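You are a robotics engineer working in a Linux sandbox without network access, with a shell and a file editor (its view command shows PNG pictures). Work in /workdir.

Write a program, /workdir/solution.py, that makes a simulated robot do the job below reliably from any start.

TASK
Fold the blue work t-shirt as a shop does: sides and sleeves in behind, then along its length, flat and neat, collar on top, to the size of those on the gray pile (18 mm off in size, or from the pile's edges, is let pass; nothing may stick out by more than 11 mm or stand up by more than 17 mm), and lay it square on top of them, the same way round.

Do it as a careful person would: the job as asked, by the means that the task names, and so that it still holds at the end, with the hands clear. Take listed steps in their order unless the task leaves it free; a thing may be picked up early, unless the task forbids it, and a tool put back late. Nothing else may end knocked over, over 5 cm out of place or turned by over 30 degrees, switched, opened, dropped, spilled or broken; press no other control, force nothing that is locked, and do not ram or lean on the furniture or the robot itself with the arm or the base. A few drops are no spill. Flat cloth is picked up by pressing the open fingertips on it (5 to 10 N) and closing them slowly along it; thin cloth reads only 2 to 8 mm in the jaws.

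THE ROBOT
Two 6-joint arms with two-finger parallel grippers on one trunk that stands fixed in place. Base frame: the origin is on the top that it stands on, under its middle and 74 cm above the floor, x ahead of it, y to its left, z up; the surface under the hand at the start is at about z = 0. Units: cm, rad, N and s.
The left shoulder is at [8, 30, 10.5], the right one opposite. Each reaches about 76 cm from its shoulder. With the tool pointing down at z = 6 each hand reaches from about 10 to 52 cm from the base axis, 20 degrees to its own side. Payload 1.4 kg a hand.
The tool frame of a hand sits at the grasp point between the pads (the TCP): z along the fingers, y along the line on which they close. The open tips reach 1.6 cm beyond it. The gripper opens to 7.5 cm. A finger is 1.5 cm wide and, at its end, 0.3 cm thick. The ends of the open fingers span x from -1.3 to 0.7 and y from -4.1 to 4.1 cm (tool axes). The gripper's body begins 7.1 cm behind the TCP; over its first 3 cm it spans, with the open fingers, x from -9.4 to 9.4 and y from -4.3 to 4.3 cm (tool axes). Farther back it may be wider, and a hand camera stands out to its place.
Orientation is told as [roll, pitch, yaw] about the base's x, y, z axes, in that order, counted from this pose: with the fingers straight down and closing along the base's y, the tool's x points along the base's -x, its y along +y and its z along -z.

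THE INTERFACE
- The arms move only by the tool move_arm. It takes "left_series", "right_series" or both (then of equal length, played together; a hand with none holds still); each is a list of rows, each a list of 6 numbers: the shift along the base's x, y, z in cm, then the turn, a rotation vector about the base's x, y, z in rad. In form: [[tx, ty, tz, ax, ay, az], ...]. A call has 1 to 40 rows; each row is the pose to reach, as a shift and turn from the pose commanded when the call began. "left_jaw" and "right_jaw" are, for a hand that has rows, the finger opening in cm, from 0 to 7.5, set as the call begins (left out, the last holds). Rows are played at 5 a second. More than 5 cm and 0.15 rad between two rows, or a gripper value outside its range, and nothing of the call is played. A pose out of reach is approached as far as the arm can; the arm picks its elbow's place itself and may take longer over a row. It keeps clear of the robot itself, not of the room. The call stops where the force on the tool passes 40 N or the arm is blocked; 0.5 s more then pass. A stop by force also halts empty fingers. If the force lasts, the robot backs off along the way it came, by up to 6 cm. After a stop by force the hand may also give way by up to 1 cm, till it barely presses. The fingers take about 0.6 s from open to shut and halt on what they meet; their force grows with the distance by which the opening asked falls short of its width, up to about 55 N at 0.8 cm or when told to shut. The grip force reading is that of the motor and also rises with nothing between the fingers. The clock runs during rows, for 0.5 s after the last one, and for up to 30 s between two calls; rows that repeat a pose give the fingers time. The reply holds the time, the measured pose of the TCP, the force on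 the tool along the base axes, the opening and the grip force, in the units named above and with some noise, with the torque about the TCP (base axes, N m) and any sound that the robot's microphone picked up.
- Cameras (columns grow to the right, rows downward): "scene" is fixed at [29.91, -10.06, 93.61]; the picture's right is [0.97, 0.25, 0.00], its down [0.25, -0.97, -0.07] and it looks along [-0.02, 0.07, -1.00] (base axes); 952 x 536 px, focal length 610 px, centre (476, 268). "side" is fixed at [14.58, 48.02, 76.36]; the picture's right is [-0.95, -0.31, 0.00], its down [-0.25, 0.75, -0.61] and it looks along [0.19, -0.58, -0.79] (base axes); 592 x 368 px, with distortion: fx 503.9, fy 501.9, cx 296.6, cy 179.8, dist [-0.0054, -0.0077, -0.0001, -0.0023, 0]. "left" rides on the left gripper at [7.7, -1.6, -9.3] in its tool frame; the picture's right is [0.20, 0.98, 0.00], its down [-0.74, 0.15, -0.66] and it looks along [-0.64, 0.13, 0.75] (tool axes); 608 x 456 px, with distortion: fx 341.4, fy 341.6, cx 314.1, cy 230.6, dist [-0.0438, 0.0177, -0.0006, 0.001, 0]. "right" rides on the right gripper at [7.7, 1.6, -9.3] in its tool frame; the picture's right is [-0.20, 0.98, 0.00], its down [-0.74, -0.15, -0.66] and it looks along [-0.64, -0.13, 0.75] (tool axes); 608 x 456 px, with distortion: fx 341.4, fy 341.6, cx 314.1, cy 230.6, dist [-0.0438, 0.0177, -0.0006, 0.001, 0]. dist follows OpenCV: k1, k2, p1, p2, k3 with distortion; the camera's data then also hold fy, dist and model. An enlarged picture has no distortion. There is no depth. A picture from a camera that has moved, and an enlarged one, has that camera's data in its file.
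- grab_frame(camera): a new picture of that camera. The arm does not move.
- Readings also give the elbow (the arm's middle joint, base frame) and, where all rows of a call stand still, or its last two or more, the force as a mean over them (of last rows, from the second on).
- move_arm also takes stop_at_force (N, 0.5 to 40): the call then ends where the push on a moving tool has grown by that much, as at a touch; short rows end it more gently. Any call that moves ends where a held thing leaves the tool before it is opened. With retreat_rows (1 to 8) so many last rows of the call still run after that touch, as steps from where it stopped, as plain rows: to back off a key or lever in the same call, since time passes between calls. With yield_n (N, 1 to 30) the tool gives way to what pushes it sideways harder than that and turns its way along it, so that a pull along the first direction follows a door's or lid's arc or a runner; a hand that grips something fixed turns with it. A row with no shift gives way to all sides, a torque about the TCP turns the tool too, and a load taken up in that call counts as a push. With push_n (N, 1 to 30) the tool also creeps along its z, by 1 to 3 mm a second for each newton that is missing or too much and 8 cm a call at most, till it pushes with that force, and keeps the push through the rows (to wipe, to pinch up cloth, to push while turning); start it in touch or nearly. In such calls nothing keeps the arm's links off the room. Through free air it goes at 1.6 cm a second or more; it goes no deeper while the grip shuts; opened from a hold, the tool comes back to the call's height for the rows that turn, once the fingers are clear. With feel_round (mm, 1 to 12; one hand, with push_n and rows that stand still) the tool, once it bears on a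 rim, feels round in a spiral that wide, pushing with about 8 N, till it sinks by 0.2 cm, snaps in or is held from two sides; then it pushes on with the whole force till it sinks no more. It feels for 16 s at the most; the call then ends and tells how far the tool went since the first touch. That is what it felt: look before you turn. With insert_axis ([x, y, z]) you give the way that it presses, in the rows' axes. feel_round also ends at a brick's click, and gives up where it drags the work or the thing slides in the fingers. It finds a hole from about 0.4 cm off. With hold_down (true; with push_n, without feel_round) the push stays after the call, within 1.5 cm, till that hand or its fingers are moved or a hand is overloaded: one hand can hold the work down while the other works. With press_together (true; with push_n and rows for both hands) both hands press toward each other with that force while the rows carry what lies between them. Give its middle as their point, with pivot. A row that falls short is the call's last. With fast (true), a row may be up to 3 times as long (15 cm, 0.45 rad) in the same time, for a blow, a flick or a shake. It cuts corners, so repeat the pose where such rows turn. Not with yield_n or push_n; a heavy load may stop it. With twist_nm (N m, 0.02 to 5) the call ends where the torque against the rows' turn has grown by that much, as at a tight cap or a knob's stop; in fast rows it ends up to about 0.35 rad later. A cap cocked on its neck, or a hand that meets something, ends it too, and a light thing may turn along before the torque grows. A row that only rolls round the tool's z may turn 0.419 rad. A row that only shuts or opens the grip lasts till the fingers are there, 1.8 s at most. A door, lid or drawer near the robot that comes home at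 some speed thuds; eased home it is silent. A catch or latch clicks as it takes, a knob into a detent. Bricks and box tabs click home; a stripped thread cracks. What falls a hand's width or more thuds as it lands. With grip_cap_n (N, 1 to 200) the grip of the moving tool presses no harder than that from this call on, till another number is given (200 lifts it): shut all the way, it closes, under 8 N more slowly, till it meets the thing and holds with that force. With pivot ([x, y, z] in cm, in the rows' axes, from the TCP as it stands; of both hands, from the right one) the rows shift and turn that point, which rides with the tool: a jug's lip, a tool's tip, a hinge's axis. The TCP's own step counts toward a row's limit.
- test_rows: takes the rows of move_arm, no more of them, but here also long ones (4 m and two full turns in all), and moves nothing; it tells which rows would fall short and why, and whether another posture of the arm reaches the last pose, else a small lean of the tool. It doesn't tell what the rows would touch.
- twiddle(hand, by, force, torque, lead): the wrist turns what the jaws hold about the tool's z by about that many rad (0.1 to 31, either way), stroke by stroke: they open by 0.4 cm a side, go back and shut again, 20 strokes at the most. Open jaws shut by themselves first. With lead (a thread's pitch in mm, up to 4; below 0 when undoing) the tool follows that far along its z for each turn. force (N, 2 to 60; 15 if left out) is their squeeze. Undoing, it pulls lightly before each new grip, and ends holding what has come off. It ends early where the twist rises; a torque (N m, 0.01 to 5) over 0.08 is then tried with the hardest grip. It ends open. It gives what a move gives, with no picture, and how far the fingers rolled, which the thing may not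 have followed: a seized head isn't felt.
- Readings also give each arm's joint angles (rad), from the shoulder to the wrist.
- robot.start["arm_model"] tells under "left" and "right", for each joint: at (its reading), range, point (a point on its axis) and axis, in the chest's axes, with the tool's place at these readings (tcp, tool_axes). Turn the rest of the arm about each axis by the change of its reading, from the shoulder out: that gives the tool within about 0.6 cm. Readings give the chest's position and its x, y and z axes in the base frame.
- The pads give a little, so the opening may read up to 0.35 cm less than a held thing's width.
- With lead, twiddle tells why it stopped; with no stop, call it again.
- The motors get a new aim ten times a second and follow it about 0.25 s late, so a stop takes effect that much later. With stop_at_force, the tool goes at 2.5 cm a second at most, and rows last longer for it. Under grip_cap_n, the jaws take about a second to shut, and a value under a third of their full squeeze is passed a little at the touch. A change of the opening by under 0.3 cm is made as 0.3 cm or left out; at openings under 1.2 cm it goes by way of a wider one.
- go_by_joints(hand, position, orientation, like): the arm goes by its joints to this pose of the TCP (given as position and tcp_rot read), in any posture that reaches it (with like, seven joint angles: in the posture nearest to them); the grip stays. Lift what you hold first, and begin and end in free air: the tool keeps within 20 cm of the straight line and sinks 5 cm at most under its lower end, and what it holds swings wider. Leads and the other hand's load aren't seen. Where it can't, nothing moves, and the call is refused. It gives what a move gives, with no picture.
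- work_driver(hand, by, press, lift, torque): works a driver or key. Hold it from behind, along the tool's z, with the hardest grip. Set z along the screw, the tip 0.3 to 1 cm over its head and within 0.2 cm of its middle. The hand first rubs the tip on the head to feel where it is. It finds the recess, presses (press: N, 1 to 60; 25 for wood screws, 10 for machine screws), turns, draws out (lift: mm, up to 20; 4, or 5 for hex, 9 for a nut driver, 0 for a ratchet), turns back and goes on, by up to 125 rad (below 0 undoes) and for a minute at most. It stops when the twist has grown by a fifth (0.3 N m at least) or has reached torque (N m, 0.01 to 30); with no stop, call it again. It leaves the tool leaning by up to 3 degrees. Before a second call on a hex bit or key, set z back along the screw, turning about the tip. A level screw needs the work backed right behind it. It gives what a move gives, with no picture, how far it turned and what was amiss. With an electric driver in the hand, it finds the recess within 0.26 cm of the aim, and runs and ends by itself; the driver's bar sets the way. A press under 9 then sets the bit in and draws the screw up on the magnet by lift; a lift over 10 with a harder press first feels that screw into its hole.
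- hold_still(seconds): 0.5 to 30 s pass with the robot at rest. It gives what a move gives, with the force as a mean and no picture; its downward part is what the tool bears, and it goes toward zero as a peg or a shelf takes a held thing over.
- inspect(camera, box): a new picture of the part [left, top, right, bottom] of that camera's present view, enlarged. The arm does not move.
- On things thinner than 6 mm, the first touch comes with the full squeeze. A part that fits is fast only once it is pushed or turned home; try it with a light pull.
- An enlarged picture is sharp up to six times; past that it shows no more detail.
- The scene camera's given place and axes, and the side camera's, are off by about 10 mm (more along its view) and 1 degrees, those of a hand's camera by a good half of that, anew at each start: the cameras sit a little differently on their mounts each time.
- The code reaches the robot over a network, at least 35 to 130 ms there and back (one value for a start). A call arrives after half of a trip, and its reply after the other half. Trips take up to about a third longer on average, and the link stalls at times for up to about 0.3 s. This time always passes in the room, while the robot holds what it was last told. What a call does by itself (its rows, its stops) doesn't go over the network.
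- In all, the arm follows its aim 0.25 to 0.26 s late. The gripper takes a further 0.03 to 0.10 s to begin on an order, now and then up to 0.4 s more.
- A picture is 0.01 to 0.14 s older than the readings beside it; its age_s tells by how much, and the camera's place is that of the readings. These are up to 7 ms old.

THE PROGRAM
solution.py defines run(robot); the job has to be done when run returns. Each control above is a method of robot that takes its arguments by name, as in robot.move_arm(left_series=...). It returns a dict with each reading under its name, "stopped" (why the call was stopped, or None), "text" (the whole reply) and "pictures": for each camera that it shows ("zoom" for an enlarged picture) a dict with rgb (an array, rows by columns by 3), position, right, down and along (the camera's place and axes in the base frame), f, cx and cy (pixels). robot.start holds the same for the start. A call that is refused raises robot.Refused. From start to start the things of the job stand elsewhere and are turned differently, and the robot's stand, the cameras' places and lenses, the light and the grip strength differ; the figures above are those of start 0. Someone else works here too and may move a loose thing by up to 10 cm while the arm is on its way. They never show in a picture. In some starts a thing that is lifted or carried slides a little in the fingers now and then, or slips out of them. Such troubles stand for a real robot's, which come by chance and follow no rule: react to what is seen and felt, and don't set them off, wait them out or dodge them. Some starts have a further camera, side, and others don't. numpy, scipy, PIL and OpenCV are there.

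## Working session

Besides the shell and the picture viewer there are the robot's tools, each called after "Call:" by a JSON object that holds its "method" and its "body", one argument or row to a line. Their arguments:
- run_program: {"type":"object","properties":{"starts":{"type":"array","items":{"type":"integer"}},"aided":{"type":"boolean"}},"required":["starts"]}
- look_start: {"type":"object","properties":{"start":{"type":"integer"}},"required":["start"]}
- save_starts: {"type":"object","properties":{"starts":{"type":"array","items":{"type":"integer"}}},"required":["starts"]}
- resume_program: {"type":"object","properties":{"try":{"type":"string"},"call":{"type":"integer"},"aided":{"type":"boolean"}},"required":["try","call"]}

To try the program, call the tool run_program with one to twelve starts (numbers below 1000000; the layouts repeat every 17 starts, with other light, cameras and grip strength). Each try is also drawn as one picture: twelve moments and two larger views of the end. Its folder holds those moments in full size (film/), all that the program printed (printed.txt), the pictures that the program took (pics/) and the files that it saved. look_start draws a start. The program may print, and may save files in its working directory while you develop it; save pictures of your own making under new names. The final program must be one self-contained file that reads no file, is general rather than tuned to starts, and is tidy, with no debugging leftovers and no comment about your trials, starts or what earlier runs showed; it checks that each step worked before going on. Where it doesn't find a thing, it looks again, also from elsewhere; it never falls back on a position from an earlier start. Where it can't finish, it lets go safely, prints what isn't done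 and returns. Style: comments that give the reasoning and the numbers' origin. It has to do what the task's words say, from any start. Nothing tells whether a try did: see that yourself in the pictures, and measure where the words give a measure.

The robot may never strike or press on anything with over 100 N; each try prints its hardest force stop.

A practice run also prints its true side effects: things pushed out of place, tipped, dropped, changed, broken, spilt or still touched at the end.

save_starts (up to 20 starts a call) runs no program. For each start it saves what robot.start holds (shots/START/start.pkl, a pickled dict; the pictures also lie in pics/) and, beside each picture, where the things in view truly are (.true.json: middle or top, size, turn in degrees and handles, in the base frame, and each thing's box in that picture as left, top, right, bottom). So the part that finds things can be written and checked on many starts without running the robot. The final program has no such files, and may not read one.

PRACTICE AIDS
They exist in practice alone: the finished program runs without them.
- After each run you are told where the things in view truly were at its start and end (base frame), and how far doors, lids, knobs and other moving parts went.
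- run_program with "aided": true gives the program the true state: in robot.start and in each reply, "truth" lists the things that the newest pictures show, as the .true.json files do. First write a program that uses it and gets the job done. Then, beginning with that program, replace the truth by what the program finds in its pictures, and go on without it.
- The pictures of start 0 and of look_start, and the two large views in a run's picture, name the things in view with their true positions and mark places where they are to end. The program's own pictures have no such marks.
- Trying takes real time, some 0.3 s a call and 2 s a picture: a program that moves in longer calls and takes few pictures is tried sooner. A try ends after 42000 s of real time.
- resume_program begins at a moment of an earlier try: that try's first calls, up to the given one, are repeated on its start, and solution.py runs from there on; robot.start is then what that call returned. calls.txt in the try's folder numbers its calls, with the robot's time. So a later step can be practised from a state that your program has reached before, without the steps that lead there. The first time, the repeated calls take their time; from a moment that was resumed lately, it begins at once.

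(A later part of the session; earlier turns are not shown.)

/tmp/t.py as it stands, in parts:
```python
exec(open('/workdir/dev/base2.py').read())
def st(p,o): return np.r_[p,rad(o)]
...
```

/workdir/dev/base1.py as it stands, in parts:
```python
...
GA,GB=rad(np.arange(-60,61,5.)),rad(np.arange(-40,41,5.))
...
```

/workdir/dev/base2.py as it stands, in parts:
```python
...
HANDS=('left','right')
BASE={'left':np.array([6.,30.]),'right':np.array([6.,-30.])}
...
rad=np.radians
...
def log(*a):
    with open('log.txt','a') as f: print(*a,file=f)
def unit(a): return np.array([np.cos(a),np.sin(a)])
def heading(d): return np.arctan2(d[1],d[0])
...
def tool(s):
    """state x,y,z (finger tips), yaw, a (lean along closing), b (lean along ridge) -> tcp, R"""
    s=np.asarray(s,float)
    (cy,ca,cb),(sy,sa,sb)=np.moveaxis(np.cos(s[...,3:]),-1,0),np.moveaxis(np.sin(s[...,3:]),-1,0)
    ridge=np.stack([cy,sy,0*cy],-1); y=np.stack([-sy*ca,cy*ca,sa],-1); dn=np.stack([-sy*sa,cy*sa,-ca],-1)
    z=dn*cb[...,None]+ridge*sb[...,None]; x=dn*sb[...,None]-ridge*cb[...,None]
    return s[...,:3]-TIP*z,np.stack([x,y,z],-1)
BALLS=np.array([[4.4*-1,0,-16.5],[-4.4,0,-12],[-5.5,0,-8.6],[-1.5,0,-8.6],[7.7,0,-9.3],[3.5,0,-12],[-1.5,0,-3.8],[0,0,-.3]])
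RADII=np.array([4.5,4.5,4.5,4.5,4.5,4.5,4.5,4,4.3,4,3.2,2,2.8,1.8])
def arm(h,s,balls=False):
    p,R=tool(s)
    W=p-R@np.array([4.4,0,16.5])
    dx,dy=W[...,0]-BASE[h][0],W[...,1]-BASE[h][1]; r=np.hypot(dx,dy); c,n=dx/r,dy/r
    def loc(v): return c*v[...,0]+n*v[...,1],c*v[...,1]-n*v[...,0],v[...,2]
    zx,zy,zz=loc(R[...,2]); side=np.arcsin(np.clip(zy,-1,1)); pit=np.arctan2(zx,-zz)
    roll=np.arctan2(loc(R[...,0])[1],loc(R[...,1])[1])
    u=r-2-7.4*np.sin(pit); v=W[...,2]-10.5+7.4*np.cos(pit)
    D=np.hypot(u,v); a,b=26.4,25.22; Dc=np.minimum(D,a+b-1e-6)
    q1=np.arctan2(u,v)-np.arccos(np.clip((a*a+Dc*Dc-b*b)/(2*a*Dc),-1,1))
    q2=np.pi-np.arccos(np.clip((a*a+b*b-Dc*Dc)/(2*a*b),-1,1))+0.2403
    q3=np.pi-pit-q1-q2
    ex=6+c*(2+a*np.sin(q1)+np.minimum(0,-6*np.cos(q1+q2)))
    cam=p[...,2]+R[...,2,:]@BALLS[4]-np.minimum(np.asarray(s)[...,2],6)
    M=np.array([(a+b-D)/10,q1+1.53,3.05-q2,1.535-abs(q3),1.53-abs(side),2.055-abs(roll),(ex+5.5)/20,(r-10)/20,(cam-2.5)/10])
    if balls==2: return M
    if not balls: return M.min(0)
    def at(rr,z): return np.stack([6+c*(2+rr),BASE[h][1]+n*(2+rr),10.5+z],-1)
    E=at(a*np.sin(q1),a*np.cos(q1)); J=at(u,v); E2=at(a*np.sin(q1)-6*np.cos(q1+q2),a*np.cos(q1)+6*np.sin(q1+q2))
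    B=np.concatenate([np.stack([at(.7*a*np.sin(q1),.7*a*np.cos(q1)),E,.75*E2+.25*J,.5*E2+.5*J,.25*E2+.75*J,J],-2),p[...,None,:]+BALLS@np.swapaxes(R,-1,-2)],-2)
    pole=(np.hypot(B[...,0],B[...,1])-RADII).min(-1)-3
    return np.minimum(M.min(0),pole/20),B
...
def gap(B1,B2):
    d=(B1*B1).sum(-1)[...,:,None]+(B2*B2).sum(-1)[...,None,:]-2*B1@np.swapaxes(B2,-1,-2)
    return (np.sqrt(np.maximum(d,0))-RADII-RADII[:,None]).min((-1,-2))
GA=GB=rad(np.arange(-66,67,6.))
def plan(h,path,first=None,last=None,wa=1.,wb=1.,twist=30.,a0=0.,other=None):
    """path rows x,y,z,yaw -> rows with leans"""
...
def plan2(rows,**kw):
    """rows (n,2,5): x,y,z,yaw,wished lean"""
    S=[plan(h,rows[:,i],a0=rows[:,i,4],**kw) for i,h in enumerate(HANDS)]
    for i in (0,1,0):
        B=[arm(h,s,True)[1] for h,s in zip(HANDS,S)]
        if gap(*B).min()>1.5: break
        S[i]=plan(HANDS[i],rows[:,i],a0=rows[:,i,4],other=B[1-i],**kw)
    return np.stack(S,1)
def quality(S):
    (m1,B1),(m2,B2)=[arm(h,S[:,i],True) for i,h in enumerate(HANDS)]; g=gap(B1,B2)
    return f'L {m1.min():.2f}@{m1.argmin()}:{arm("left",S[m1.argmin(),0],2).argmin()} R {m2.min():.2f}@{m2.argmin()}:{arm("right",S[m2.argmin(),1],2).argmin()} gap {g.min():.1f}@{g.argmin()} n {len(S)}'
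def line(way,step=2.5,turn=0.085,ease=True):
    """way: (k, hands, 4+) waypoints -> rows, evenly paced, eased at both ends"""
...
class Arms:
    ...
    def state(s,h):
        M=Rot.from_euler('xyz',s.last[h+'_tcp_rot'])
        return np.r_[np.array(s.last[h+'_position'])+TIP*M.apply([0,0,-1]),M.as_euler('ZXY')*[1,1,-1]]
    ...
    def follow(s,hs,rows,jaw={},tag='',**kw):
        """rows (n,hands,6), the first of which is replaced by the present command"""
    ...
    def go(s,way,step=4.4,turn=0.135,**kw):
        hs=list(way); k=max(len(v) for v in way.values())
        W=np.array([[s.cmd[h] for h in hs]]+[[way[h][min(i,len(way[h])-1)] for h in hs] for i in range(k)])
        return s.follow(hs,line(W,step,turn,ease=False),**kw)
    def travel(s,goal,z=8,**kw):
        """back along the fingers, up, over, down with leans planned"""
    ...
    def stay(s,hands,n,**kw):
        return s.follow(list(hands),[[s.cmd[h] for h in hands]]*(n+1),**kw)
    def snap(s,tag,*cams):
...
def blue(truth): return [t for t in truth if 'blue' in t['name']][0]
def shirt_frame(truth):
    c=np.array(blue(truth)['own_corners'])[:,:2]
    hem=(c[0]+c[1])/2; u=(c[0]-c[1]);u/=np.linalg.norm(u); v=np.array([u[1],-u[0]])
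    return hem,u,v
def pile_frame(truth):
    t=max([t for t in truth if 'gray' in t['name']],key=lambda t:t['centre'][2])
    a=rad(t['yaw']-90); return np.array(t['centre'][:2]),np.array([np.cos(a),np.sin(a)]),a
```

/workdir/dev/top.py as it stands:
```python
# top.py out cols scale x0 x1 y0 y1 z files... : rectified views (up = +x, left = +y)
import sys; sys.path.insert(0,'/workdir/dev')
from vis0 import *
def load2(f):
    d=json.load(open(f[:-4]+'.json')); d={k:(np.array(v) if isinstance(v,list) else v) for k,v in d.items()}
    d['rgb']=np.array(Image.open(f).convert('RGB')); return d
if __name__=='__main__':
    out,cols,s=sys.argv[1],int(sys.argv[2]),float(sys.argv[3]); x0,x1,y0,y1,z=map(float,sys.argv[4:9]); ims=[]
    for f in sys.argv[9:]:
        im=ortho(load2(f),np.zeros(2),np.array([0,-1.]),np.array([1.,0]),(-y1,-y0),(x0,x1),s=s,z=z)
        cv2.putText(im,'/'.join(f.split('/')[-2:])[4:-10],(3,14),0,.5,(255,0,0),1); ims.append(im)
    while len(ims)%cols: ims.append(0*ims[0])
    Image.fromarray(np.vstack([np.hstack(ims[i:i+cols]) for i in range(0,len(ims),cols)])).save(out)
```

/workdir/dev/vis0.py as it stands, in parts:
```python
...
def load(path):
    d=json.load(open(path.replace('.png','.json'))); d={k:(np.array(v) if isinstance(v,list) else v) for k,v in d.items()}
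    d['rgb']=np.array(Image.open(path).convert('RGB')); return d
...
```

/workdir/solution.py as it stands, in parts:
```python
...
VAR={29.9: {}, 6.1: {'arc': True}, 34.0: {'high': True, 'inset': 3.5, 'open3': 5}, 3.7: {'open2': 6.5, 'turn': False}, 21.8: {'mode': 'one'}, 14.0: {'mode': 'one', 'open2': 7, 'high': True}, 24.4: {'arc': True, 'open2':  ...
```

View /tmp/a.png

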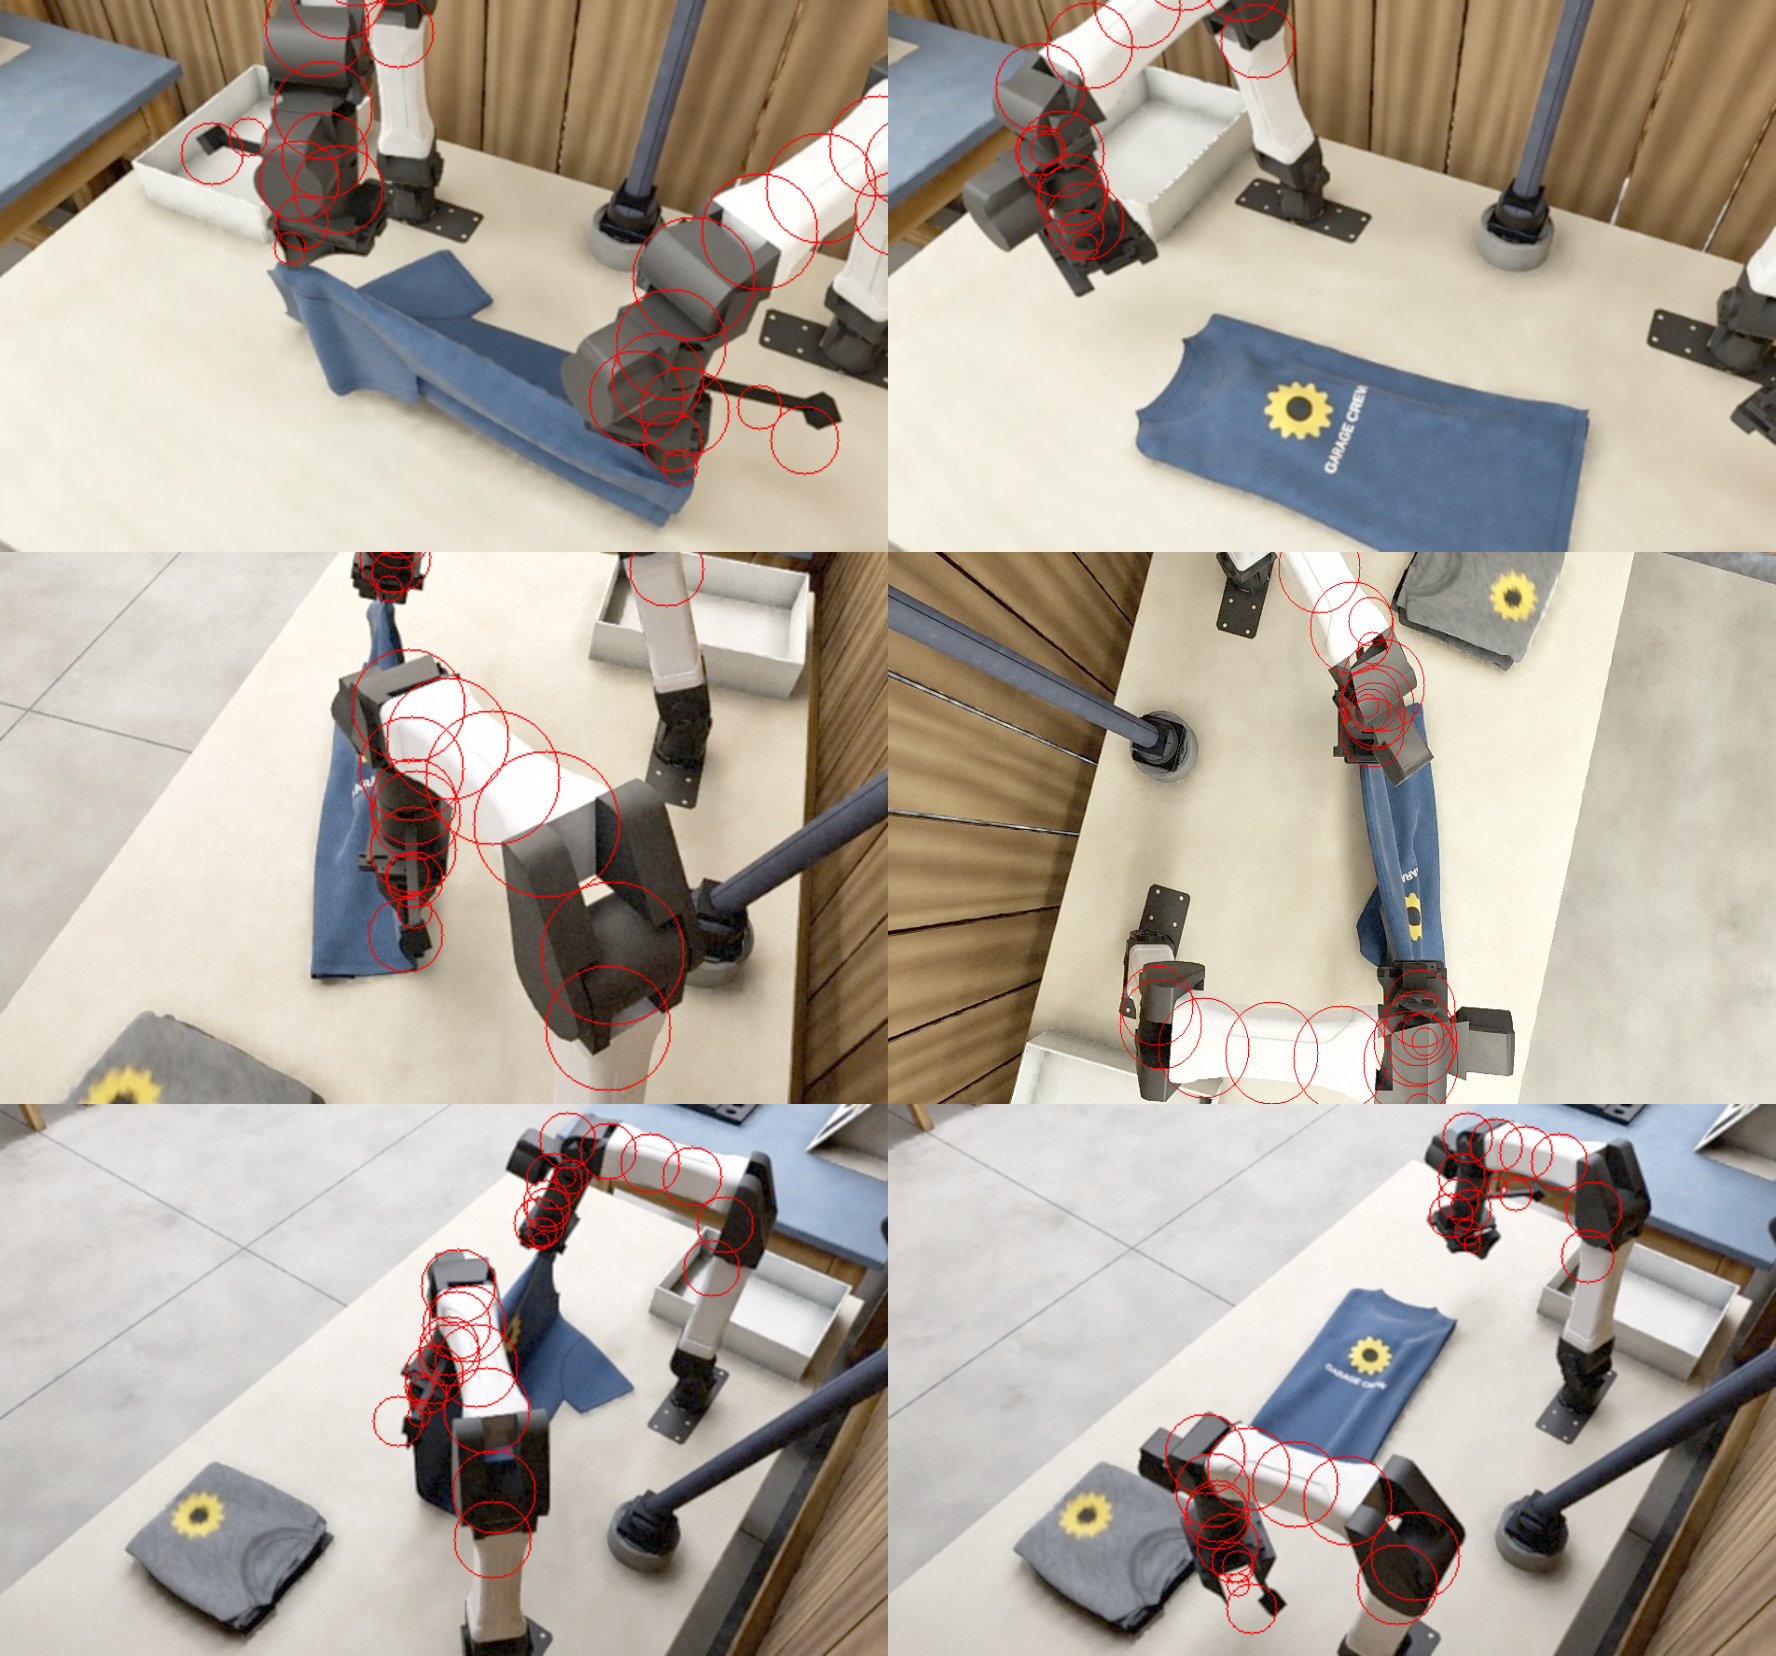

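```bash
cd /workdir; python3 - <<'E'
s=open('dev/base2.py').read()
s=s.replace("[7.7,0,-9.3],[3.5,0,-12]","[8.2,0,-10.2],[3.5,0,-11]").replace("4.3,4,3.2,2,2.8,1.8])","4.5,4.3,3,2,2.8,1.8,4.3])")
s=s.replace("p[...,None,:]+BALLS@np.swapaxes(R,-1,-2)],-2)","p[...,None,:]+BALLS@np.swapaxes(R,-1,-2),at(r-2+7.3*np.cos(pit),W[...,2]-10.5+7.3*np.sin(pit))[...,None,:]],-2)")
open('dev/base2.py','w').write(s)
E
timeout 60 python3 /tmp/t.py | tail -5
cat > /tmp/t2.py <<'E'
exec(open('/workdir/dev/base2.py').read())
bs=rad(np.arange(-30,37,6.))
for w in (8.4,):
 for ol,orr in ((10,40),(10,60),(10,90),(-15,40),(-45,45),(-90,90),(-90,45),(-135,45),(180,45)):
  print('w',w,'offsets',ol,orr)
  for mx,my in ((28,-6),(34,-6),(40,-6)):
    out=[]
    for uh in (15,5,-5,-15,-25):
        u=unit(rad(uh)); m=np.array([mx,my])
        L=np.array([np.r_[m-w*u,.3,rad(uh+ol),0,b] for b in bs]); R=np.array([np.r_[m+w*u,.3,rad(uh+orr),0,b] for b in bs])
        m1,B1=arm('left',L,True); m2,B2=arm('right',R,True); g=gap(B1[:,None],B2[None]); g[m1<.03]=-99; g[:,m2<.03]=-99
        c=np.minimum(g,2)-.5*(bs[:,None]**2+bs**2); i,j=np.unravel_index(c.argmax(),c.shape)
        out.append(f'{uh}: {g[i,j]:5.1f} ({np.degrees(bs[i]):.0f},{np.degrees(bs[j]):.0f})')
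    print('   ',mx,my,' | '.join(out))
E
timeout 60 python3 /tmp/t2.py
```

```text
[ 7.59  5.86  2.15 -0.3   0.3   4.17  2.56  4.31  6.18  2.79 -1.75  1.17  5.67  7.63 10.01] [10 14  5 14 14 14 14 14  8  8  8 14  8  8 14]
[10.2   7.96  4.19  0.64 -0.14  2.86  1.15  3.13  5.5   2.62 -1.11  0.76  5.63  7.74  8.49] [10 14  5 14 14 14 14 14 14  8  8 14  8  8 14]
[ 9.69  7.12  3.36  0.62  0.67  3.91  1.97  3.64  5.84  2.64 -2.07  0.6   5.41  7.3   9.41] [10 14  5  5 14 14 14 14 14  8  8 14  8  8 14]
[15.73 12.61  8.77  4.35  1.8   2.46  0.2   2.13  4.41  2.42  2.72  1.7   7.6   9.63  6.33] [10 14 14 14 14 14 14 14 14 14 14 14  8  8 14]
[13.74  9.6   5.12  2.11  1.37  2.72  1.55  3.88  6.36  3.66 -1.04  1.69  7.21  9.56  8.81] [14  5  5  5 14 14 14 14 14  8  8  8  8  8 14]
w 8.4 offsets 10 40
    28 -6 15:   2.6 (24,12) | 5:   2.4 (18,6) | -5:   2.3 (12,-6) | -15:   2.2 (12,-6) | -25:   2.7 (18,0)
    34 -6 15:   2.5 (30,18) | 5:   2.1 (18,12) | -5:   2.4 (18,6) | -15:   2.7 (18,0) | -25:   2.7 (18,0)
    40 -6 15:   1.7 (36,24) | 5:   3.1 (30,18) | -5:   2.2 (24,12) | -15:   2.1 (18,12) | -25:   2.4 (18,6)
w 8.4 offsets 10 60
    28 -6 15:   2.5 (24,12) | 5:   2.1 (12,0) | -5:   2.2 (6,0) | -15:   2.5 (6,6) | -25:   2.6 (6,6)
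    34 -6 15:   2.5 (30,18) | 5:   2.0 (18,12) | -5:   2.4 (12,6) | -15:   2.4 (6,6) | -25:   2.0 (6,6)
    40 -6 15:   2.6 (36,30) | 5:   2.2 (24,18) | -5:   2.1 (24,12) | -15:   2.0 (18,12) | -25:   2.2 (18,6)
w 8.4 offsets 10 90
    28 -6 15:   2.4 (18,18) | 5:   2.2 (12,12) | -5:   2.3 (12,0) | -15:   2.4 (6,0) | -25:   3.3 (6,0)
    34 -6 15:   2.7 (24,24) | 5:   2.0 (18,12) | -5:   2.7 (12,12) | -15:   2.1 (6,6) | -25:   2.6 (12,0)
    40 -6 15:   2.1 (24,36) | 5:   2.0 (18,24) | -5:   2.0 (18,18) | -15:   2.1 (18,18) | -25:   2.1 (18,12)
w 8.4 offsets -15 40
    28 -6 15:   2.0 (18,18) | 5:   2.5 (24,6) | -5:   2.3 (18,0) | -15:   2.3 (18,0) | -25:   2.2 (12,-12)
    34 -6 15:   2.9 (24,12) | 5:   2.0 (18,18) | -5:   3.1 (24,6) | -15:   2.3 (18,0) | -25:   2.3 (18,0)
    40 -6 15:   2.6 (30,18) | 5:   2.5 (30,18) | -5:   2.1 (24,18) | -15:   2.0 (24,6) | -25:   3.1 (24,0)
w 8.4 offsets -45 45
    28 -6 15:   2.6 (18,12) | 5:   2.7 (18,6) | -5:   3.0 (18,0) | -15:   2.6 (12,-6) | -25:   2.4 (12,-6)
    34 -6 15:   2.1 (18,12) | 5:   2.6 (18,6) | -5:   2.7 (18,6) | -15:   3.0 (18,0) | -25:   2.1 (12,-6)
    40 -6 15:   2.6 (36,18) | 5:   3.0 (36,12) | -5:   2.7 (30,12) | -15:   2.6 (24,12) | -25:   2.5 (18,6)
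w 8.4 offsets -90 90
    28 -6 15:   2.6 (18,6) | 5:   2.4 (12,6) | -5:   2.1 (0,6) | -15:   3.1 (0,0) | -25:   4.5 (0,0)
    34 -6 15:   2.0 (18,12) | 5:   2.6 (12,18) | -5:   2.3 (12,6) | -15:   2.5 (6,6) | -25:   2.9 (0,0)
    40 -6 15:   2.3 (36,24) | 5:   2.2 (30,24) | -5:   2.3 (30,18) | -15:   2.1 (6,18) | -25:   2.1 (6,6)
w 8.4 offsets -90 45
    28 -6 15:   2.0 (12,6) | 5:   2.4 (6,6) | -5:   2.7 (0,6) | -15:   2.8 (0,0) | -25:   2.2 (0,0)
    34 -6 15:   2.1 (18,12) | 5:   2.0 (18,6) | -5:   2.1 (6,6) | -15:   2.1 (0,0) | -25:   2.4 (6,12)
    40 -6 15:   1.2 (36,18) | 5:   2.0 (36,24) | -5:   2.5 (36,6) | -15:   2.5 (30,6) | -25:   2.3 (6,12)
w 8.4 offsets -135 45
    28 -6 15:   2.1 (18,6) | 5:   2.6 (0,12) | -5:   2.6 (0,6) | -15:   3.3 (0,0) | -25:   4.2 (0,0)
    34 -6 15:   1.7 (-12,24) | 5:   2.3 (-6,18) | -5:   2.7 (0,6) | -15:   2.8 (0,0) | -25:   3.4 (0,0)
    40 -6 15:   0.0 (24,18) | 5:   1.3 (-18,30) | -5:   2.1 (-6,18) | -15:   2.4 (6,6) | -25:   2.8 (0,6)
w 8.4 offsets 180 45
    28 -6 15:   2.3 (-12,12) | 5:   2.4 (-12,6) | -5:   2.1 (-12,0) | -15:   3.2 (-18,0) | -25: -99.0 (0,0)
    34 -6 15:   2.2 (-12,18) | 5:   2.1 (-6,12) | -5:   2.4 (-12,6) | -15: -99.0 (0,0) | -25: -99.0 (0,0)
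    40 -6 15:   2.7 (-12,24) | 5:   3.2 (-12,18) | -5: -99.0 (0,0) | -15: -99.0 (0,0) | -25: -99.0 (0,0)
```

```bash
cd /workdir; sed -i 's/4.5,4.3,3,2,2.8,1.8,4.3\])/4.3,4.3,2.2,1.8,2.8,1.8,4.3])/' dev/base2.py; cat > dev/e4.py <<'E'
def pinch(A,tag,hs,S0,opening,floor,force=8.5):
    up=S0.copy(); up[:,2]=floor+4
    A.travel(dict(zip(hs,up)),z=floor+6,jaw={h:opening for h in hs},tag=tag+' above')
    dn=S0.copy(); dn[:,2]=floor-.7
    A.go({h:[d] for h,d in zip(hs,dn)},step=1.7,tag=tag+' touch')
    for i,h in enumerate(hs):
        x=A.state(h); dn[i,2]=x[2]-force*np.linalg.norm(x[:2]-BASE[h])/225
    A.go({h:[d] for h,d in zip(hs,dn)},tag=tag+' press')
    A.snap(tag+'0',*hs)
    A.stay(hs,1,jaw={h:0 for h in hs},tag=tag+' close')
    if max(A.last[h+'_gripper_width'] for h in hs)>1.6: A.stay(hs,2,tag=tag+' close2')
    A.snap(tag+'1',*hs)
def prepare(hs,legs,step=2.2,**kw):
    rows=[line(l,step) for l in legs]; allr=np.concatenate([rows[0]]+[r[1:] for r in rows[1:]])
    S=plan2(allr,first=(0,None),**kw) if len(hs)==2 else plan(hs[0],allr[:,0],first=(0,None),a0=allr[:,0,4],**kw)[:,None]
    k=np.r_[0,np.cumsum([len(r)-1 for r in rows])]
    if len(hs)==2: log('  PLAN',quality(S),np.degrees(S[k,:,4:]).round().astype(int).tolist())
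    return [S[a:b+1] for a,b in zip(k[:-1],k[1:])]
def carry(A,tag,hs,legs,opening,floor=.3,cams=('scene','side')):
    hs=list(hs); pinch(A,tag,hs,legs[0][0],opening,floor)
    for j,S in enumerate(legs):
        A.follow(hs,S,tag=f'{tag} leg{j}')
        A.snap(f'{tag}{j+2}',*cams)
def side_fold(A,tag,hem,u,v,sg,V,drag,tilt):
    yaw=heading(u); g=[hem+sg*u*V['half'][0]+v*V['hemv'],hem+sg*u*V['half'][1]+v*44.8]; span=np.linalg.norm(g[0]-g[1])
    yw=[yaw-np.pi/2,yaw+np.pi/2]
    def wp(l,r,t):
        d=np.array(r)-l; lose=span-np.sqrt(span**2-d@d)
        return [np.r_[g[0]-sg*u*l[0]+v*lose,l[1],yw[0],-sg*t],np.r_[g[1]-sg*u*r[0],r[1],yw[1],sg*t]]
    R=np.array([(0,.4),(1.5,6),(5,12),(10,16.5),(15,17.3),(14,15.5),(7,12),(2,7),(-1.5,2.8),(-drag[1],1.5)])
    L=np.array([(0,.4),(1,3.5),(3,6.5),(6,8.5),(10,9),(9,5.5),(5,4.5),(1.5,3.2),(-1.5,2),(-drag[0],1.5)])
    if V['high']: L=np.array([(0,.4),(1.5,6),(5,12),(10,15),(14,14),(13,8),(7,4.8),(2,3.2),(-1.5,2),(-drag[0],1.5)])
    T=rad(tilt)*np.array([0,0,0,.2,.5,.7,1,1,1,1])
    W=np.array([wp(*x) for x in zip(L,R,T)])
    carry(A,tag,HANDS,prepare(HANDS,[W[:5],W[4:]]),V['open'])
    A.stay(HANDS,1,jaw={h:3.5 for h in HANDS},tag=tag+' open')
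def bezier(p0,h0,p1,h1,n=14,k=.4):
    d=np.linalg.norm(p1-p0)*k; C=np.array([p0,p0+d*unit(h0),p1-d*unit(h1),p1]); t=np.linspace(0,1,n)[:,None]
    P=(1-t)**3*C[0]+3*t*(1-t)**2*C[1]+3*t*t*(1-t)*C[2]+t**3*C[3]; D=(1-t)**2*(C[1]-C[0])+2*t*(1-t)*(C[2]-C[1])+t*t*(C[3]-C[2])
    return P,np.unwrap(np.arctan2(D[:,1],D[:,0]))
def run(robot):
    A=Arms(robot); key=round(float(robot.start['pictures']['scene']['position'][0]),1)
    V=dict(half=(10.2,10.5),hemv=2.,high=False,open=2.6,mode='T',first=-1,drag=((3,5),(3,3)),tilt=30,w=8.4,open2=4.5,off=(10,50),arc=0,reach=66,iron=False); V.update(VAR.get(key,{})); log(V)
    hem,u,v=shirt_frame(A.truth); pc,pd,pa=pile_frame(A.truth); sg=V['first']; ALL=('scene','side','left','right')
    side_fold(A,'a',hem,u,v,sg,V,V['drag'][0],V['tilt'])
    A.snap('a9','scene','side')
    c=np.array(blue(A.truth)['own_corners'])[:,:2]; p,q=(c[1],c[2]) if sg>0 else (c[0],c[3])
    a=heading(q-p)+sg*np.arctan2(27.5-18.23,38.65); v=unit(a); u=np.array([-v[1],v[0]]); hem=p+sg*18.23*u
    side_fold(A,'b',hem,u,v,-sg,V,V['drag'][1],V['tilt'])
    A.travel({'left':[25,28,10,rad(-20),0,0],'right':[38,-40,10,rad(60),0,0]},z=10,tag='b park'); A.snap('b9','scene','side')
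    t=blue(A.truth); c=np.array(t['own_corners'])[:,:2]; C=np.array(t['corners'])[:,:2]; neck=np.array(t['neck'][:2])
    hem=C[np.argsort(C@v)[:2]].mean(0); a=heading(neck-hem); v=unit(a); u=np.array([-v[1],v[0]])
    mid=neck-23.7*v; f0=heading(-v); w=V['w']; off=rad(V['off']); diag=np.arctan2(w,11.5); LQ=20
    rise=[np.r_[mid+v*k*V['arc']/15,z,f0] for k,z in [(0,.5),(1,6),(4,13),(9,20),(15,24.5)]]
    goal=pc+pd*10.9+w*unit(pa+np.pi/2)
    if V['mode']=='T':
        def both(c):
            r=unit(c[3]-np.pi/2); return [np.r_[c[:2]-w*r,c[2],c[3]-np.pi/2+off[0],0],np.r_[c[:2]+w*r,c[2],c[3]-np.pi/2+off[1],0]]
        df=.35*max(pa,0); pull=pa+diag+df
        def at(s): return goal-s*unit(pull),pull-2*np.arctan(np.tan(df/2)*np.exp(s/LQ))-diag
        for d in np.arange(3,35.):
            g,f1=at(d)
            if np.linalg.norm(g+2*w*unit(f1-np.pi/2)-BASE['right'])<V['reach']: break
        end=g+w*unit(f1-np.pi/2); log('offset',d,np.degrees(f1),end)
        dn=[np.r_[end-k*unit(f1),z,f1] for k,z in [(23,27),(21.5,22.5),(16,20),(9,15.5),(4,10.5),(0,6.5)]]
        for x in dn[:3]: x[3]+=rad(12)*np.linalg.norm(x[:2]-end)/23
        legs=prepare(HANDS,[[both(c) for c in l] for l in (rise[:3],rise[2:],[rise[-1],dn[0]],dn[:4],dn[3:])],twist=10)
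        carry(A,'c',HANDS,legs,V['open2'],floor=.5,cams=ALL)
        A.stay(['right'],1,jaw={'right':4.5},tag='c open')
        x=A.cmd['right'].copy(); y=x.copy(); y[:3]-=7*tool(x)[1][:,2]; z=y.copy(); z[:2]-=14*unit(heading(x[:2]-BASE['right'])); z[2]=13
        A.go({'right':[y,z]},tag='c away'); A.snap('c9',*ALL)
        W=np.array([np.r_[at(s)[0],6.5 if s else 5.8,at(s)[1]-np.pi/2+off[0],0] for s in np.linspace(d,0,8)])
        W[:,3]=np.maximum(W[:,3],[heading(p[:2]-BASE['left'])-rad(112) for p in W]); W[0,3]=A.cmd['left'][3]
        A.follow(['left'],plan('left',line(W[:,None],1.6)[:,0],first=A.cmd['left'][4:],twist=10)[:,None],tag='drag')
    else:
        def both(c):
            r=unit(c[3]-np.pi/2); return [np.r_[c[:2]+w*r,c[2],c[3]-np.pi/2-rad(15),0],np.r_[c[:2]-w*r,c[2],c[3]-np.pi/2,0]]
        dn=[np.r_[rise[-1][:2]-v*k,z,f0] for k,z in [(0,24.5),(1.5,22.5),(7,20),(14,14.5),(20,8),(24,3),(26,2)]]
        carry(A,'c',HANDS,prepare(HANDS,[[both(c) for c in l] for l in (rise[:3],rise[2:],dn[:4],dn[3:])],twist=10),V['open2'],floor=.5,cams=ALL)
        A.stay(HANDS,1,jaw={h:4.5 for h in HANDS},tag='c open')
        A.travel({'left':[25,28,10,rad(20),0,0],'right':[30,-40,10,rad(20),0,0]},z=10,tag='c park'); A.snap('c9','scene','side')
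        g=dn[-1][:2]+v*1.3-u*w
        P,H=bezier(g-LQ*unit(f0+diag),f0+diag,goal-LQ*unit(pa+diag),pa+diag,k=.3)
        y0=heading(g-BASE['left'])+rad(112)
        W=np.array([np.r_[p+LQ*unit(h),0,y0+h-H[0],0] for p,h in zip(P,H)]); W[:,2]=np.interp(np.linalg.norm(W[:,:2]-pc,axis=1),[18,26],[7.5,4]); W[-1,2]=5.8; W[-2,2]=6.8
        W[:,3]=np.maximum(W[:,3],[heading(p[:2]-BASE['left'])-rad(112) for p in W])
        W=np.vstack([W[0]*[1,1,.25,1,1],W])[:,None]
        carry(A,'d',['left'],prepare(['left'],[W[:5],W[4:8],W[7:11],W[10:]],twist=10),5.5,floor=.8,cams=('scene','side','left'))
    A.stay(['left'],1,jaw={'left':5},tag='open'); A.snap('d8',*ALL)
    A.travel({'left':np.r_[pc-pd*16,16,pa,0,0],'right':np.r_[42,8,7,rad(75),0,rad(25)]},z=13,jaw={'left':6},tag='view'); A.snap('e0',*ALL)
    if V['iron']:
        for k,p in enumerate([pc+pd*10.5+8.5*unit(pa+np.pi/2),pc+pd*10.5-8.5*unit(pa+np.pi/2)]):
            S=plan('left',[np.r_[p,z,heading(p-BASE['left'])] for z in (10,4)],twist=1000)
            A.travel({'left':S[0]},z=11,tag='iron above',jaw={'left':3}); A.go({'left':[S[1]-[0,0,1.8,0,0,0]]},step=2,tag='iron'); A.stay(['left'],3,tag='iron hold'); A.go({'left':[S[0]]},tag='iron up'); A.snap(f'f{k}','side','right')
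    A.travel({'left':[20,58,14,rad(50),0,0]},z=14,tag='park'); A.snap('e1','scene','side','right')
E
cat > dev/fake.py <<'E'
# dry run of solution.py against a perfect arm with a made-up cloth state: catches crashes, long rows and reach trouble
import sys,pickle,json,os,copy,numpy as np,importlib.util
from scipy.spatial.transform import Rotation as Rot
class Fake:
    class Refused(Exception): pass
    def __init__(s,n):
        s.start=pickle.load(open(f'/workdir/shots/{n}/start.pkl','rb')); s.start['truth']=json.load(open(f'/workdir/shots/{n}/pics/000_scene.true.json'))['things']+json.load(open(f'/workdir/shots/{n}/pics/000_left.true.json'))['things']; s.o=copy.deepcopy(s.start); s.rel=0
    def move_arm(s,**a):
        o=s.o; n=0; was=o['left_gripper_width']
        for h in ('left','right'):
            if h+'_series' in a:
                r=np.vstack([np.zeros(6),a[h+'_series']]); n=len(r)-1; assert n<=40
                k=3 if a.get('fast') else 1
                assert np.linalg.norm(np.diff(r[:,:3],axis=0),axis=1).max()<5*k
                Q=Rot.from_rotvec(r[:,3:]); assert (Q[1:]*Q[:-1].inv()).magnitude().max()<.15*k
                o[h+'_position']=list(np.array(o[h+'_position'])+r[-1,:3]); o[h+'_tcp_rot']=list((Q[-1]*Rot.from_euler('xyz',o[h+'_tcp_rot'])).as_euler('xyz'))
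                if h+'_jaw' in a: o[h+'_gripper_width']=max(a[h+'_jaw'],.35)
        if was<.5 and o['left_gripper_width']>1 and s.rel<2:
            s.rel+=1; t=o['truth'][0]
            l,r=np.array(o['left_position']),np.array(o['right_position']); v=(r-l)/np.linalg.norm(r-l); u=np.array([-v[1],v[0],0])
            sg=np.sign((r-np.array(t['neck']))@u); hem=l-2*v-sg*9.5*u
            t['own_corners']=[(hem+x*u+y*v).tolist() for x,y in((18.23,0),(-18.23,0),(-27.5,38.65),(27.5,38.65))]; t['neck']=(hem+48.2*v).tolist(); t['corners']=t['own_corners']
        o['t']+=n*.2+.6; return dict(o)
    def grab_frame(s,camera): s.o['t']+=.13; return dict(s.o,pictures={camera:None})
for n in sys.argv[1:]:
    os.makedirs(f'/tmp/f{n}',exist_ok=True); os.chdir(f'/tmp/f{n}'); open('log.txt','w')
    sp=importlib.util.spec_from_file_location('sol','/workdir/solution.py'); m=importlib.util.module_from_spec(sp); sp.loader.exec_module(m)
    import time; t=time.process_time(); f=Fake(n); m.run(f); print(n,'t',round(f.o['t']),'cpu',round(time.process_time()-t,1),*['\n    '+l.strip() for l in open('log.txt') if '!!' in l or l.startswith('offset')])
E
python3 -c "
import sys; sys.path.insert(0,'dev'); from mk import mk
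mk(['base2.py','e4.py'],{0:{},4:dict(mode='M'),8:{},16:dict(mode='M')})"; timeout 250 python3 dev/fake.py 0 1 2 4 5 7 8 9 10 14 16; grep PLAN /tmp/f{0,8}/log.txt
```

```text
[0, 4, 8, 16]
0 t 76 cpu 2.1 
    offset 10.0 -10.000000000000002 [45.66 31.2 ] 
    !! c above L 0.16@12:3 R 0.21@6:3 gap -0.9@12 n 13 
    !! c touch L 0.22@0:3 R 0.51@0:3 gap -0.1@0 n 3 
    !! c leg2 L -0.15@22:6 R 0.08@16:0 gap 2.5@0 n 27
1 t 74 cpu 1.8 
    offset 17.0 10.168739147731184 [44.72 29.74] 
    !! c above L 0.14@10:3 R 0.23@0:3 gap -0.8@10 n 11 
    !! c touch L 0.20@0:3 R 0.53@0:3 gap -0.0@0 n 3 
    !! c leg2 L -0.20@23:3 R 0.05@5:3 gap 2.6@2 n 24 
    !! c leg3 L -0.18@0:3 R 0.10@0:0 gap 2.3@4 n 12
2 t 74 cpu 1.3 
    offset 15.0 4.266098666568136 [48.22 28.07] 
    !! c leg2 L -0.05@22:6 R 0.06@12:0 gap 2.1@21 n 23 
    !! c leg3 L -0.03@0:3 R 0.18@6:0 gap 1.9@1 n 12
4 t 83 cpu 1.0 
    !! c above L -0.22@12:0 R 0.09@12:8 gap 2.9@12 n 13 
    !! c touch L -0.16@0:0 R 0.09@1:8 gap 2.9@0 n 3 
    !! c press L -0.01@0:0 R 0.09@0:8 gap 3.2@0 n 1 
    !! c close L -0.01@0:0 R 0.09@0:8 gap 3.2@0 n 1
5 t 75 cpu 1.7 
    offset 12.0 8.555034823410338 [43.93 31.38] 
    !! c leg2 L -0.22@24:6 R 0.07@15:0 gap 2.3@5 n 26 
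    !! c leg3 L -0.20@0:3 R 0.13@1:0 gap 2.1@4 n 12
7 t 74 cpu 1.5 
    offset 17.0 10.168739147731184 [45.12 29.24] 
    !! c leg2 L -0.20@22:3 R 0.07@2:3 gap 2.7@3 n 23 
    !! c leg3 L -0.18@0:3 R 0.12@0:0 gap 2.1@3 n 12
8 t 73 cpu 1.3 
    offset 19.0 12.802309908164771 [46.89 27.48] 
    !! c leg2 L -0.11@18:7 R 0.07@13:0 gap 2.6@5 n 20 
    !! c leg3 L -0.10@0:3 R 0.07@5:0 gap 2.1@3 n 12
9 t 76 cpu 1.7 
    offset 10.0 -6.000000000000002 [41.29 33.94] 
    !! c above L 0.13@12:3 R 0.22@6:3 gap -1.0@12 n 13 
    !! c touch L 0.20@0:3 R 0.52@0:3 gap -0.2@0 n 3 
    !! c leg2 L -0.25@23:6 R 0.06@14:0 gap 2.5@4 n 29 
    !! c leg3 L -0.06@0:6 R 0.09@9:0 gap 3.9@0 n 12
10 t 77 cpu 1.8 
    offset 3.0 -22.0 [43.4  33.68] 
    !! c leg2 L -0.03@23:6 R 0.07@8:0 gap 2.0@25 n 31
14 t 77 cpu 1.7 
    offset 14.0 -14.0 [44.51 33.09] 
    !! c above L 0.09@10:3 R 0.23@0:3 gap -1.0@10 n 11 
    !! c touch L 0.16@0:3 R 0.54@0:3 gap -0.1@0 n 3 
    !! c leg2 L -0.14@21:6 R 0.07@3:3 gap 2.5@18 n 29 
    !! view L -0.01@29:3 R 0.06@23:0 gap 13.2@1 n 30
16 t 81 cpu 0.9 
    !! c above L -0.01@13:0 R 0.09@13:8 gap 2.9@13 n 14
/tmp/f0/log.txt:  PLAN L 0.08@29:6 R 0.11@27:6 gap 16.6@17 n 30 [[[0, 0], [0, 0]], [[14, 0], [-16, 0]], [[30, 0], [-6, 0]]]
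/tmp/f0/log.txt:  PLAN L 0.08@24:3 R 0.05@14:3 gap 19.0@8 n 29 [[[0, 0], [0, 0]], [[-16, 0], [-6, 0]], [[-18, 0], [12, 0]]]
/tmp/f0/log.txt:  PLAN L -0.15@39:6 R 0.05@13:3 gap 1.1@0 n 64 [[[0, 24], [0, 12]], [[-36, 6], [-2, 12]], [[-46, 8], [-18, 24]], [[33, 0], [48, 0]], [[6, 0], [36, -6]], [[0, 0], [36, -6]]]
/tmp/f8/log.txt:  PLAN L 0.31@29:6 R 0.08@27:6 gap 17.2@18 n 30 [[[0, 0], [0, 0]], [[14, 0], [-16, 0]], [[30, 0], [-12, 0]]]
/tmp/f8/log.txt:  PLAN L 0.08@15:3 R 0.05@14:3 gap 20.1@8 n 29 [[[0, 0], [0, 0]], [[-14, 0], [-6, 0]], [[-12, 0], [12, 0]]]
/tmp/f8/log.txt:  PLAN L -0.11@35:7 R 0.07@30:0 gap 2.1@40 n 57 [[[0, 24], [0, 12]], [[-36, 12], [-6, 12]], [[-38, 12], [-14, 28]], [[30, 16], [36, 6]], [[6, 0], [30, 18]], [[0, 0], [42, 12]]]
```

```bash
cd /workdir; cat > /tmp/t2.py <<'E'
exec(open('/workdir/dev/base2.py').read())
for z in (20,23.5,27):
  for yaw in (-90,-60):
    print('z',z,'yaw',yaw,'cols x=',list(range(16,36,2)))
    for y in (44,38,32,26,20,14):
        o=[]
        for x in range(16,36,2):
            S=np.zeros((len(GA),len(GB),6)); S[...,:4]=[x,y,z,rad(yaw)]; S[...,4]=GA[:,None]; S[...,5]=GB
            m=arm('left',S,True)[0]; c=S[...,4]**2+S[...,5]**2+100*(m<.03); i,j=np.unravel_index(c.argmin(),c.shape)
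            o.append(f'{np.degrees(GA[i]):4.0f},{np.degrees(GB[j]):3.0f}' if c.min()<99 else '    --  ')
        print(y,' '.join(o))
E
timeout 60 python3 /tmp/t2.py
```

```text
z 20 yaw -90 cols x= [16, 18, 20, 22, 24, 26, 28, 30, 32, 34]
44     --       --     24,-60    6,-24   12,-12    6,-12    6,-12   12,  0   12,  0   12,  0
38     --       --       --       --     18,-30   12,-12   12, -6   12,  0   12,  0   12,  0
32     --       --       --       --     24,-18   18, -6   18,  0   12,  0   12,  0   12,  0
26     --       --       --     24,  0   18,  0   12, 12   12,  6   12,  0   12,  0   12,  0
20     --     12, 18   12, 12   12, 12   12,  6   12,  6   12,  6   12,  0   12,  0   12,  0
14   12, 12   12, 12    6, 12    6, 12    6, 12    6, 12    6, 12    6, 12    6, 12   12,  6
z 20 yaw -60 cols x= [16, 18, 20, 22, 24, 26, 28, 30, 32, 34]
44     --     54,-42   18,  0   18,  0   12,  0   12,  0   12,  0   12,  0   12,  0   12,  0
38     --       --       --     36,-18   18,  0   12,  6   12,  0   12,  0   12,  0   12,  0
32     --       --       --     42,  0   24,  0   12, 12   12,  6   12,  6   12,  0   12,  0
26     --       --       --     18, 12   12, 12   12, 12    6, 12    6, 12    6, 12    6, 12
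20     --      6, 18    6, 18   12, 12    6, 12    6, 12    6, 12    6, 12    6, 12    6, 12
14    0, 18    0, 18    6, 12    6, 12    0, 12    0, 12    6, 12    6, 12    6, 12    6, 12
z 23.5 yaw -90 cols x= [16, 18, 20, 22, 24, 26, 28, 30, 32, 34]
44     --       --       --     24,-60   12,-24   18,-12   18, -6   18, -6   18, -6   12,-12
38     --       --       --       --     42,-42   24,-30   18,-12   18, -6   18,  0   18,  0
32     --       --       --       --     42,-18   30,-18   24, -6   24,  0   18,  0   18,  0
26     --       --       --       --     30,  0   24,  0   24,  0   18, 12   18,  6   18,  0
20     --       --     24, 18   18, 18   24,  6   18, 12   18, 12   18,  6   18,  6   18,  6
14   18, 18   18, 18   12, 18   12, 18   12, 18   12, 18   12, 18   18,  6   18,  6   18,  6
z 23.5 yaw -60 cols x= [16, 18, 20, 22, 24, 26, 28, 30, 32, 34]
44     --       --     66,-42   24,  6   24,  0   24,  0   18,  0   18,  0   18,  0   18,  0
38     --       --       --       --     42,-18   24,  0   18, 12   18,  6   18,  6   18,  0
32     --       --       --       --     42,  0   24,  6   18, 12   18, 12   18,  6   18,  6
26     --       --       --       --     30, 12   18, 18   12, 18   12, 18   12, 18   12, 18
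20     --       --     12, 24    6, 24    6, 24   12, 18   12, 18   12, 18   12, 18   12, 18
14    0, 24    0, 24    0, 24    0, 24   12, 18   12, 18   12, 18   12, 18   12, 18   12, 18
z 27 yaw -90 cols x= [16, 18, 20, 22, 24, 26, 28, 30, 32, 34]
44     --       --       --     48,-66   24,-54   24,-12   24,-12   24, -6   24, -6   24, -6
38     --       --       --       --     60,-42   36,-36   30,-30   24,-12   24, -6   24, -6
32     --       --       --       --       --     42,-18   36,-18   30, -6   30,  0   24,  0
26     --       --       --       --       --     36,  0   30,  0   30,  0   24, 12   24,  6
20     --       --       --     30, 18   30, 12   24, 18   24, 18   24, 12   24, 12   24,  6
14   18, 30   24, 24   18, 24   18, 24   18, 24   18, 24   24, 12   24, 12   24, 12   24, 12
z 27 yaw -60 cols x= [16, 18, 20, 22, 24, 26, 28, 30, 32, 34]
44     --       --       --     54,-36   30,  6   30,  0   30,  0   30,  0   24,  0   24,  0
38     --       --       --       --       --     42,-12   30,  0   24, 12   24, 12   24,  6
32     --       --       --       --       --     48,  0   36,  0   24, 18   24, 12   24, 12
26     --       --       --       --     36, 18   30, 18   18, 24   18, 24   18, 24   24, 12
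20     --       --       --     18, 30   12, 30   18, 24   18, 24   18, 24   18, 24   12, 24
14    0, 36    0, 36    6, 30    0, 30    0, 30    0, 30   12, 24   12, 24   12, 24   12, 24
```

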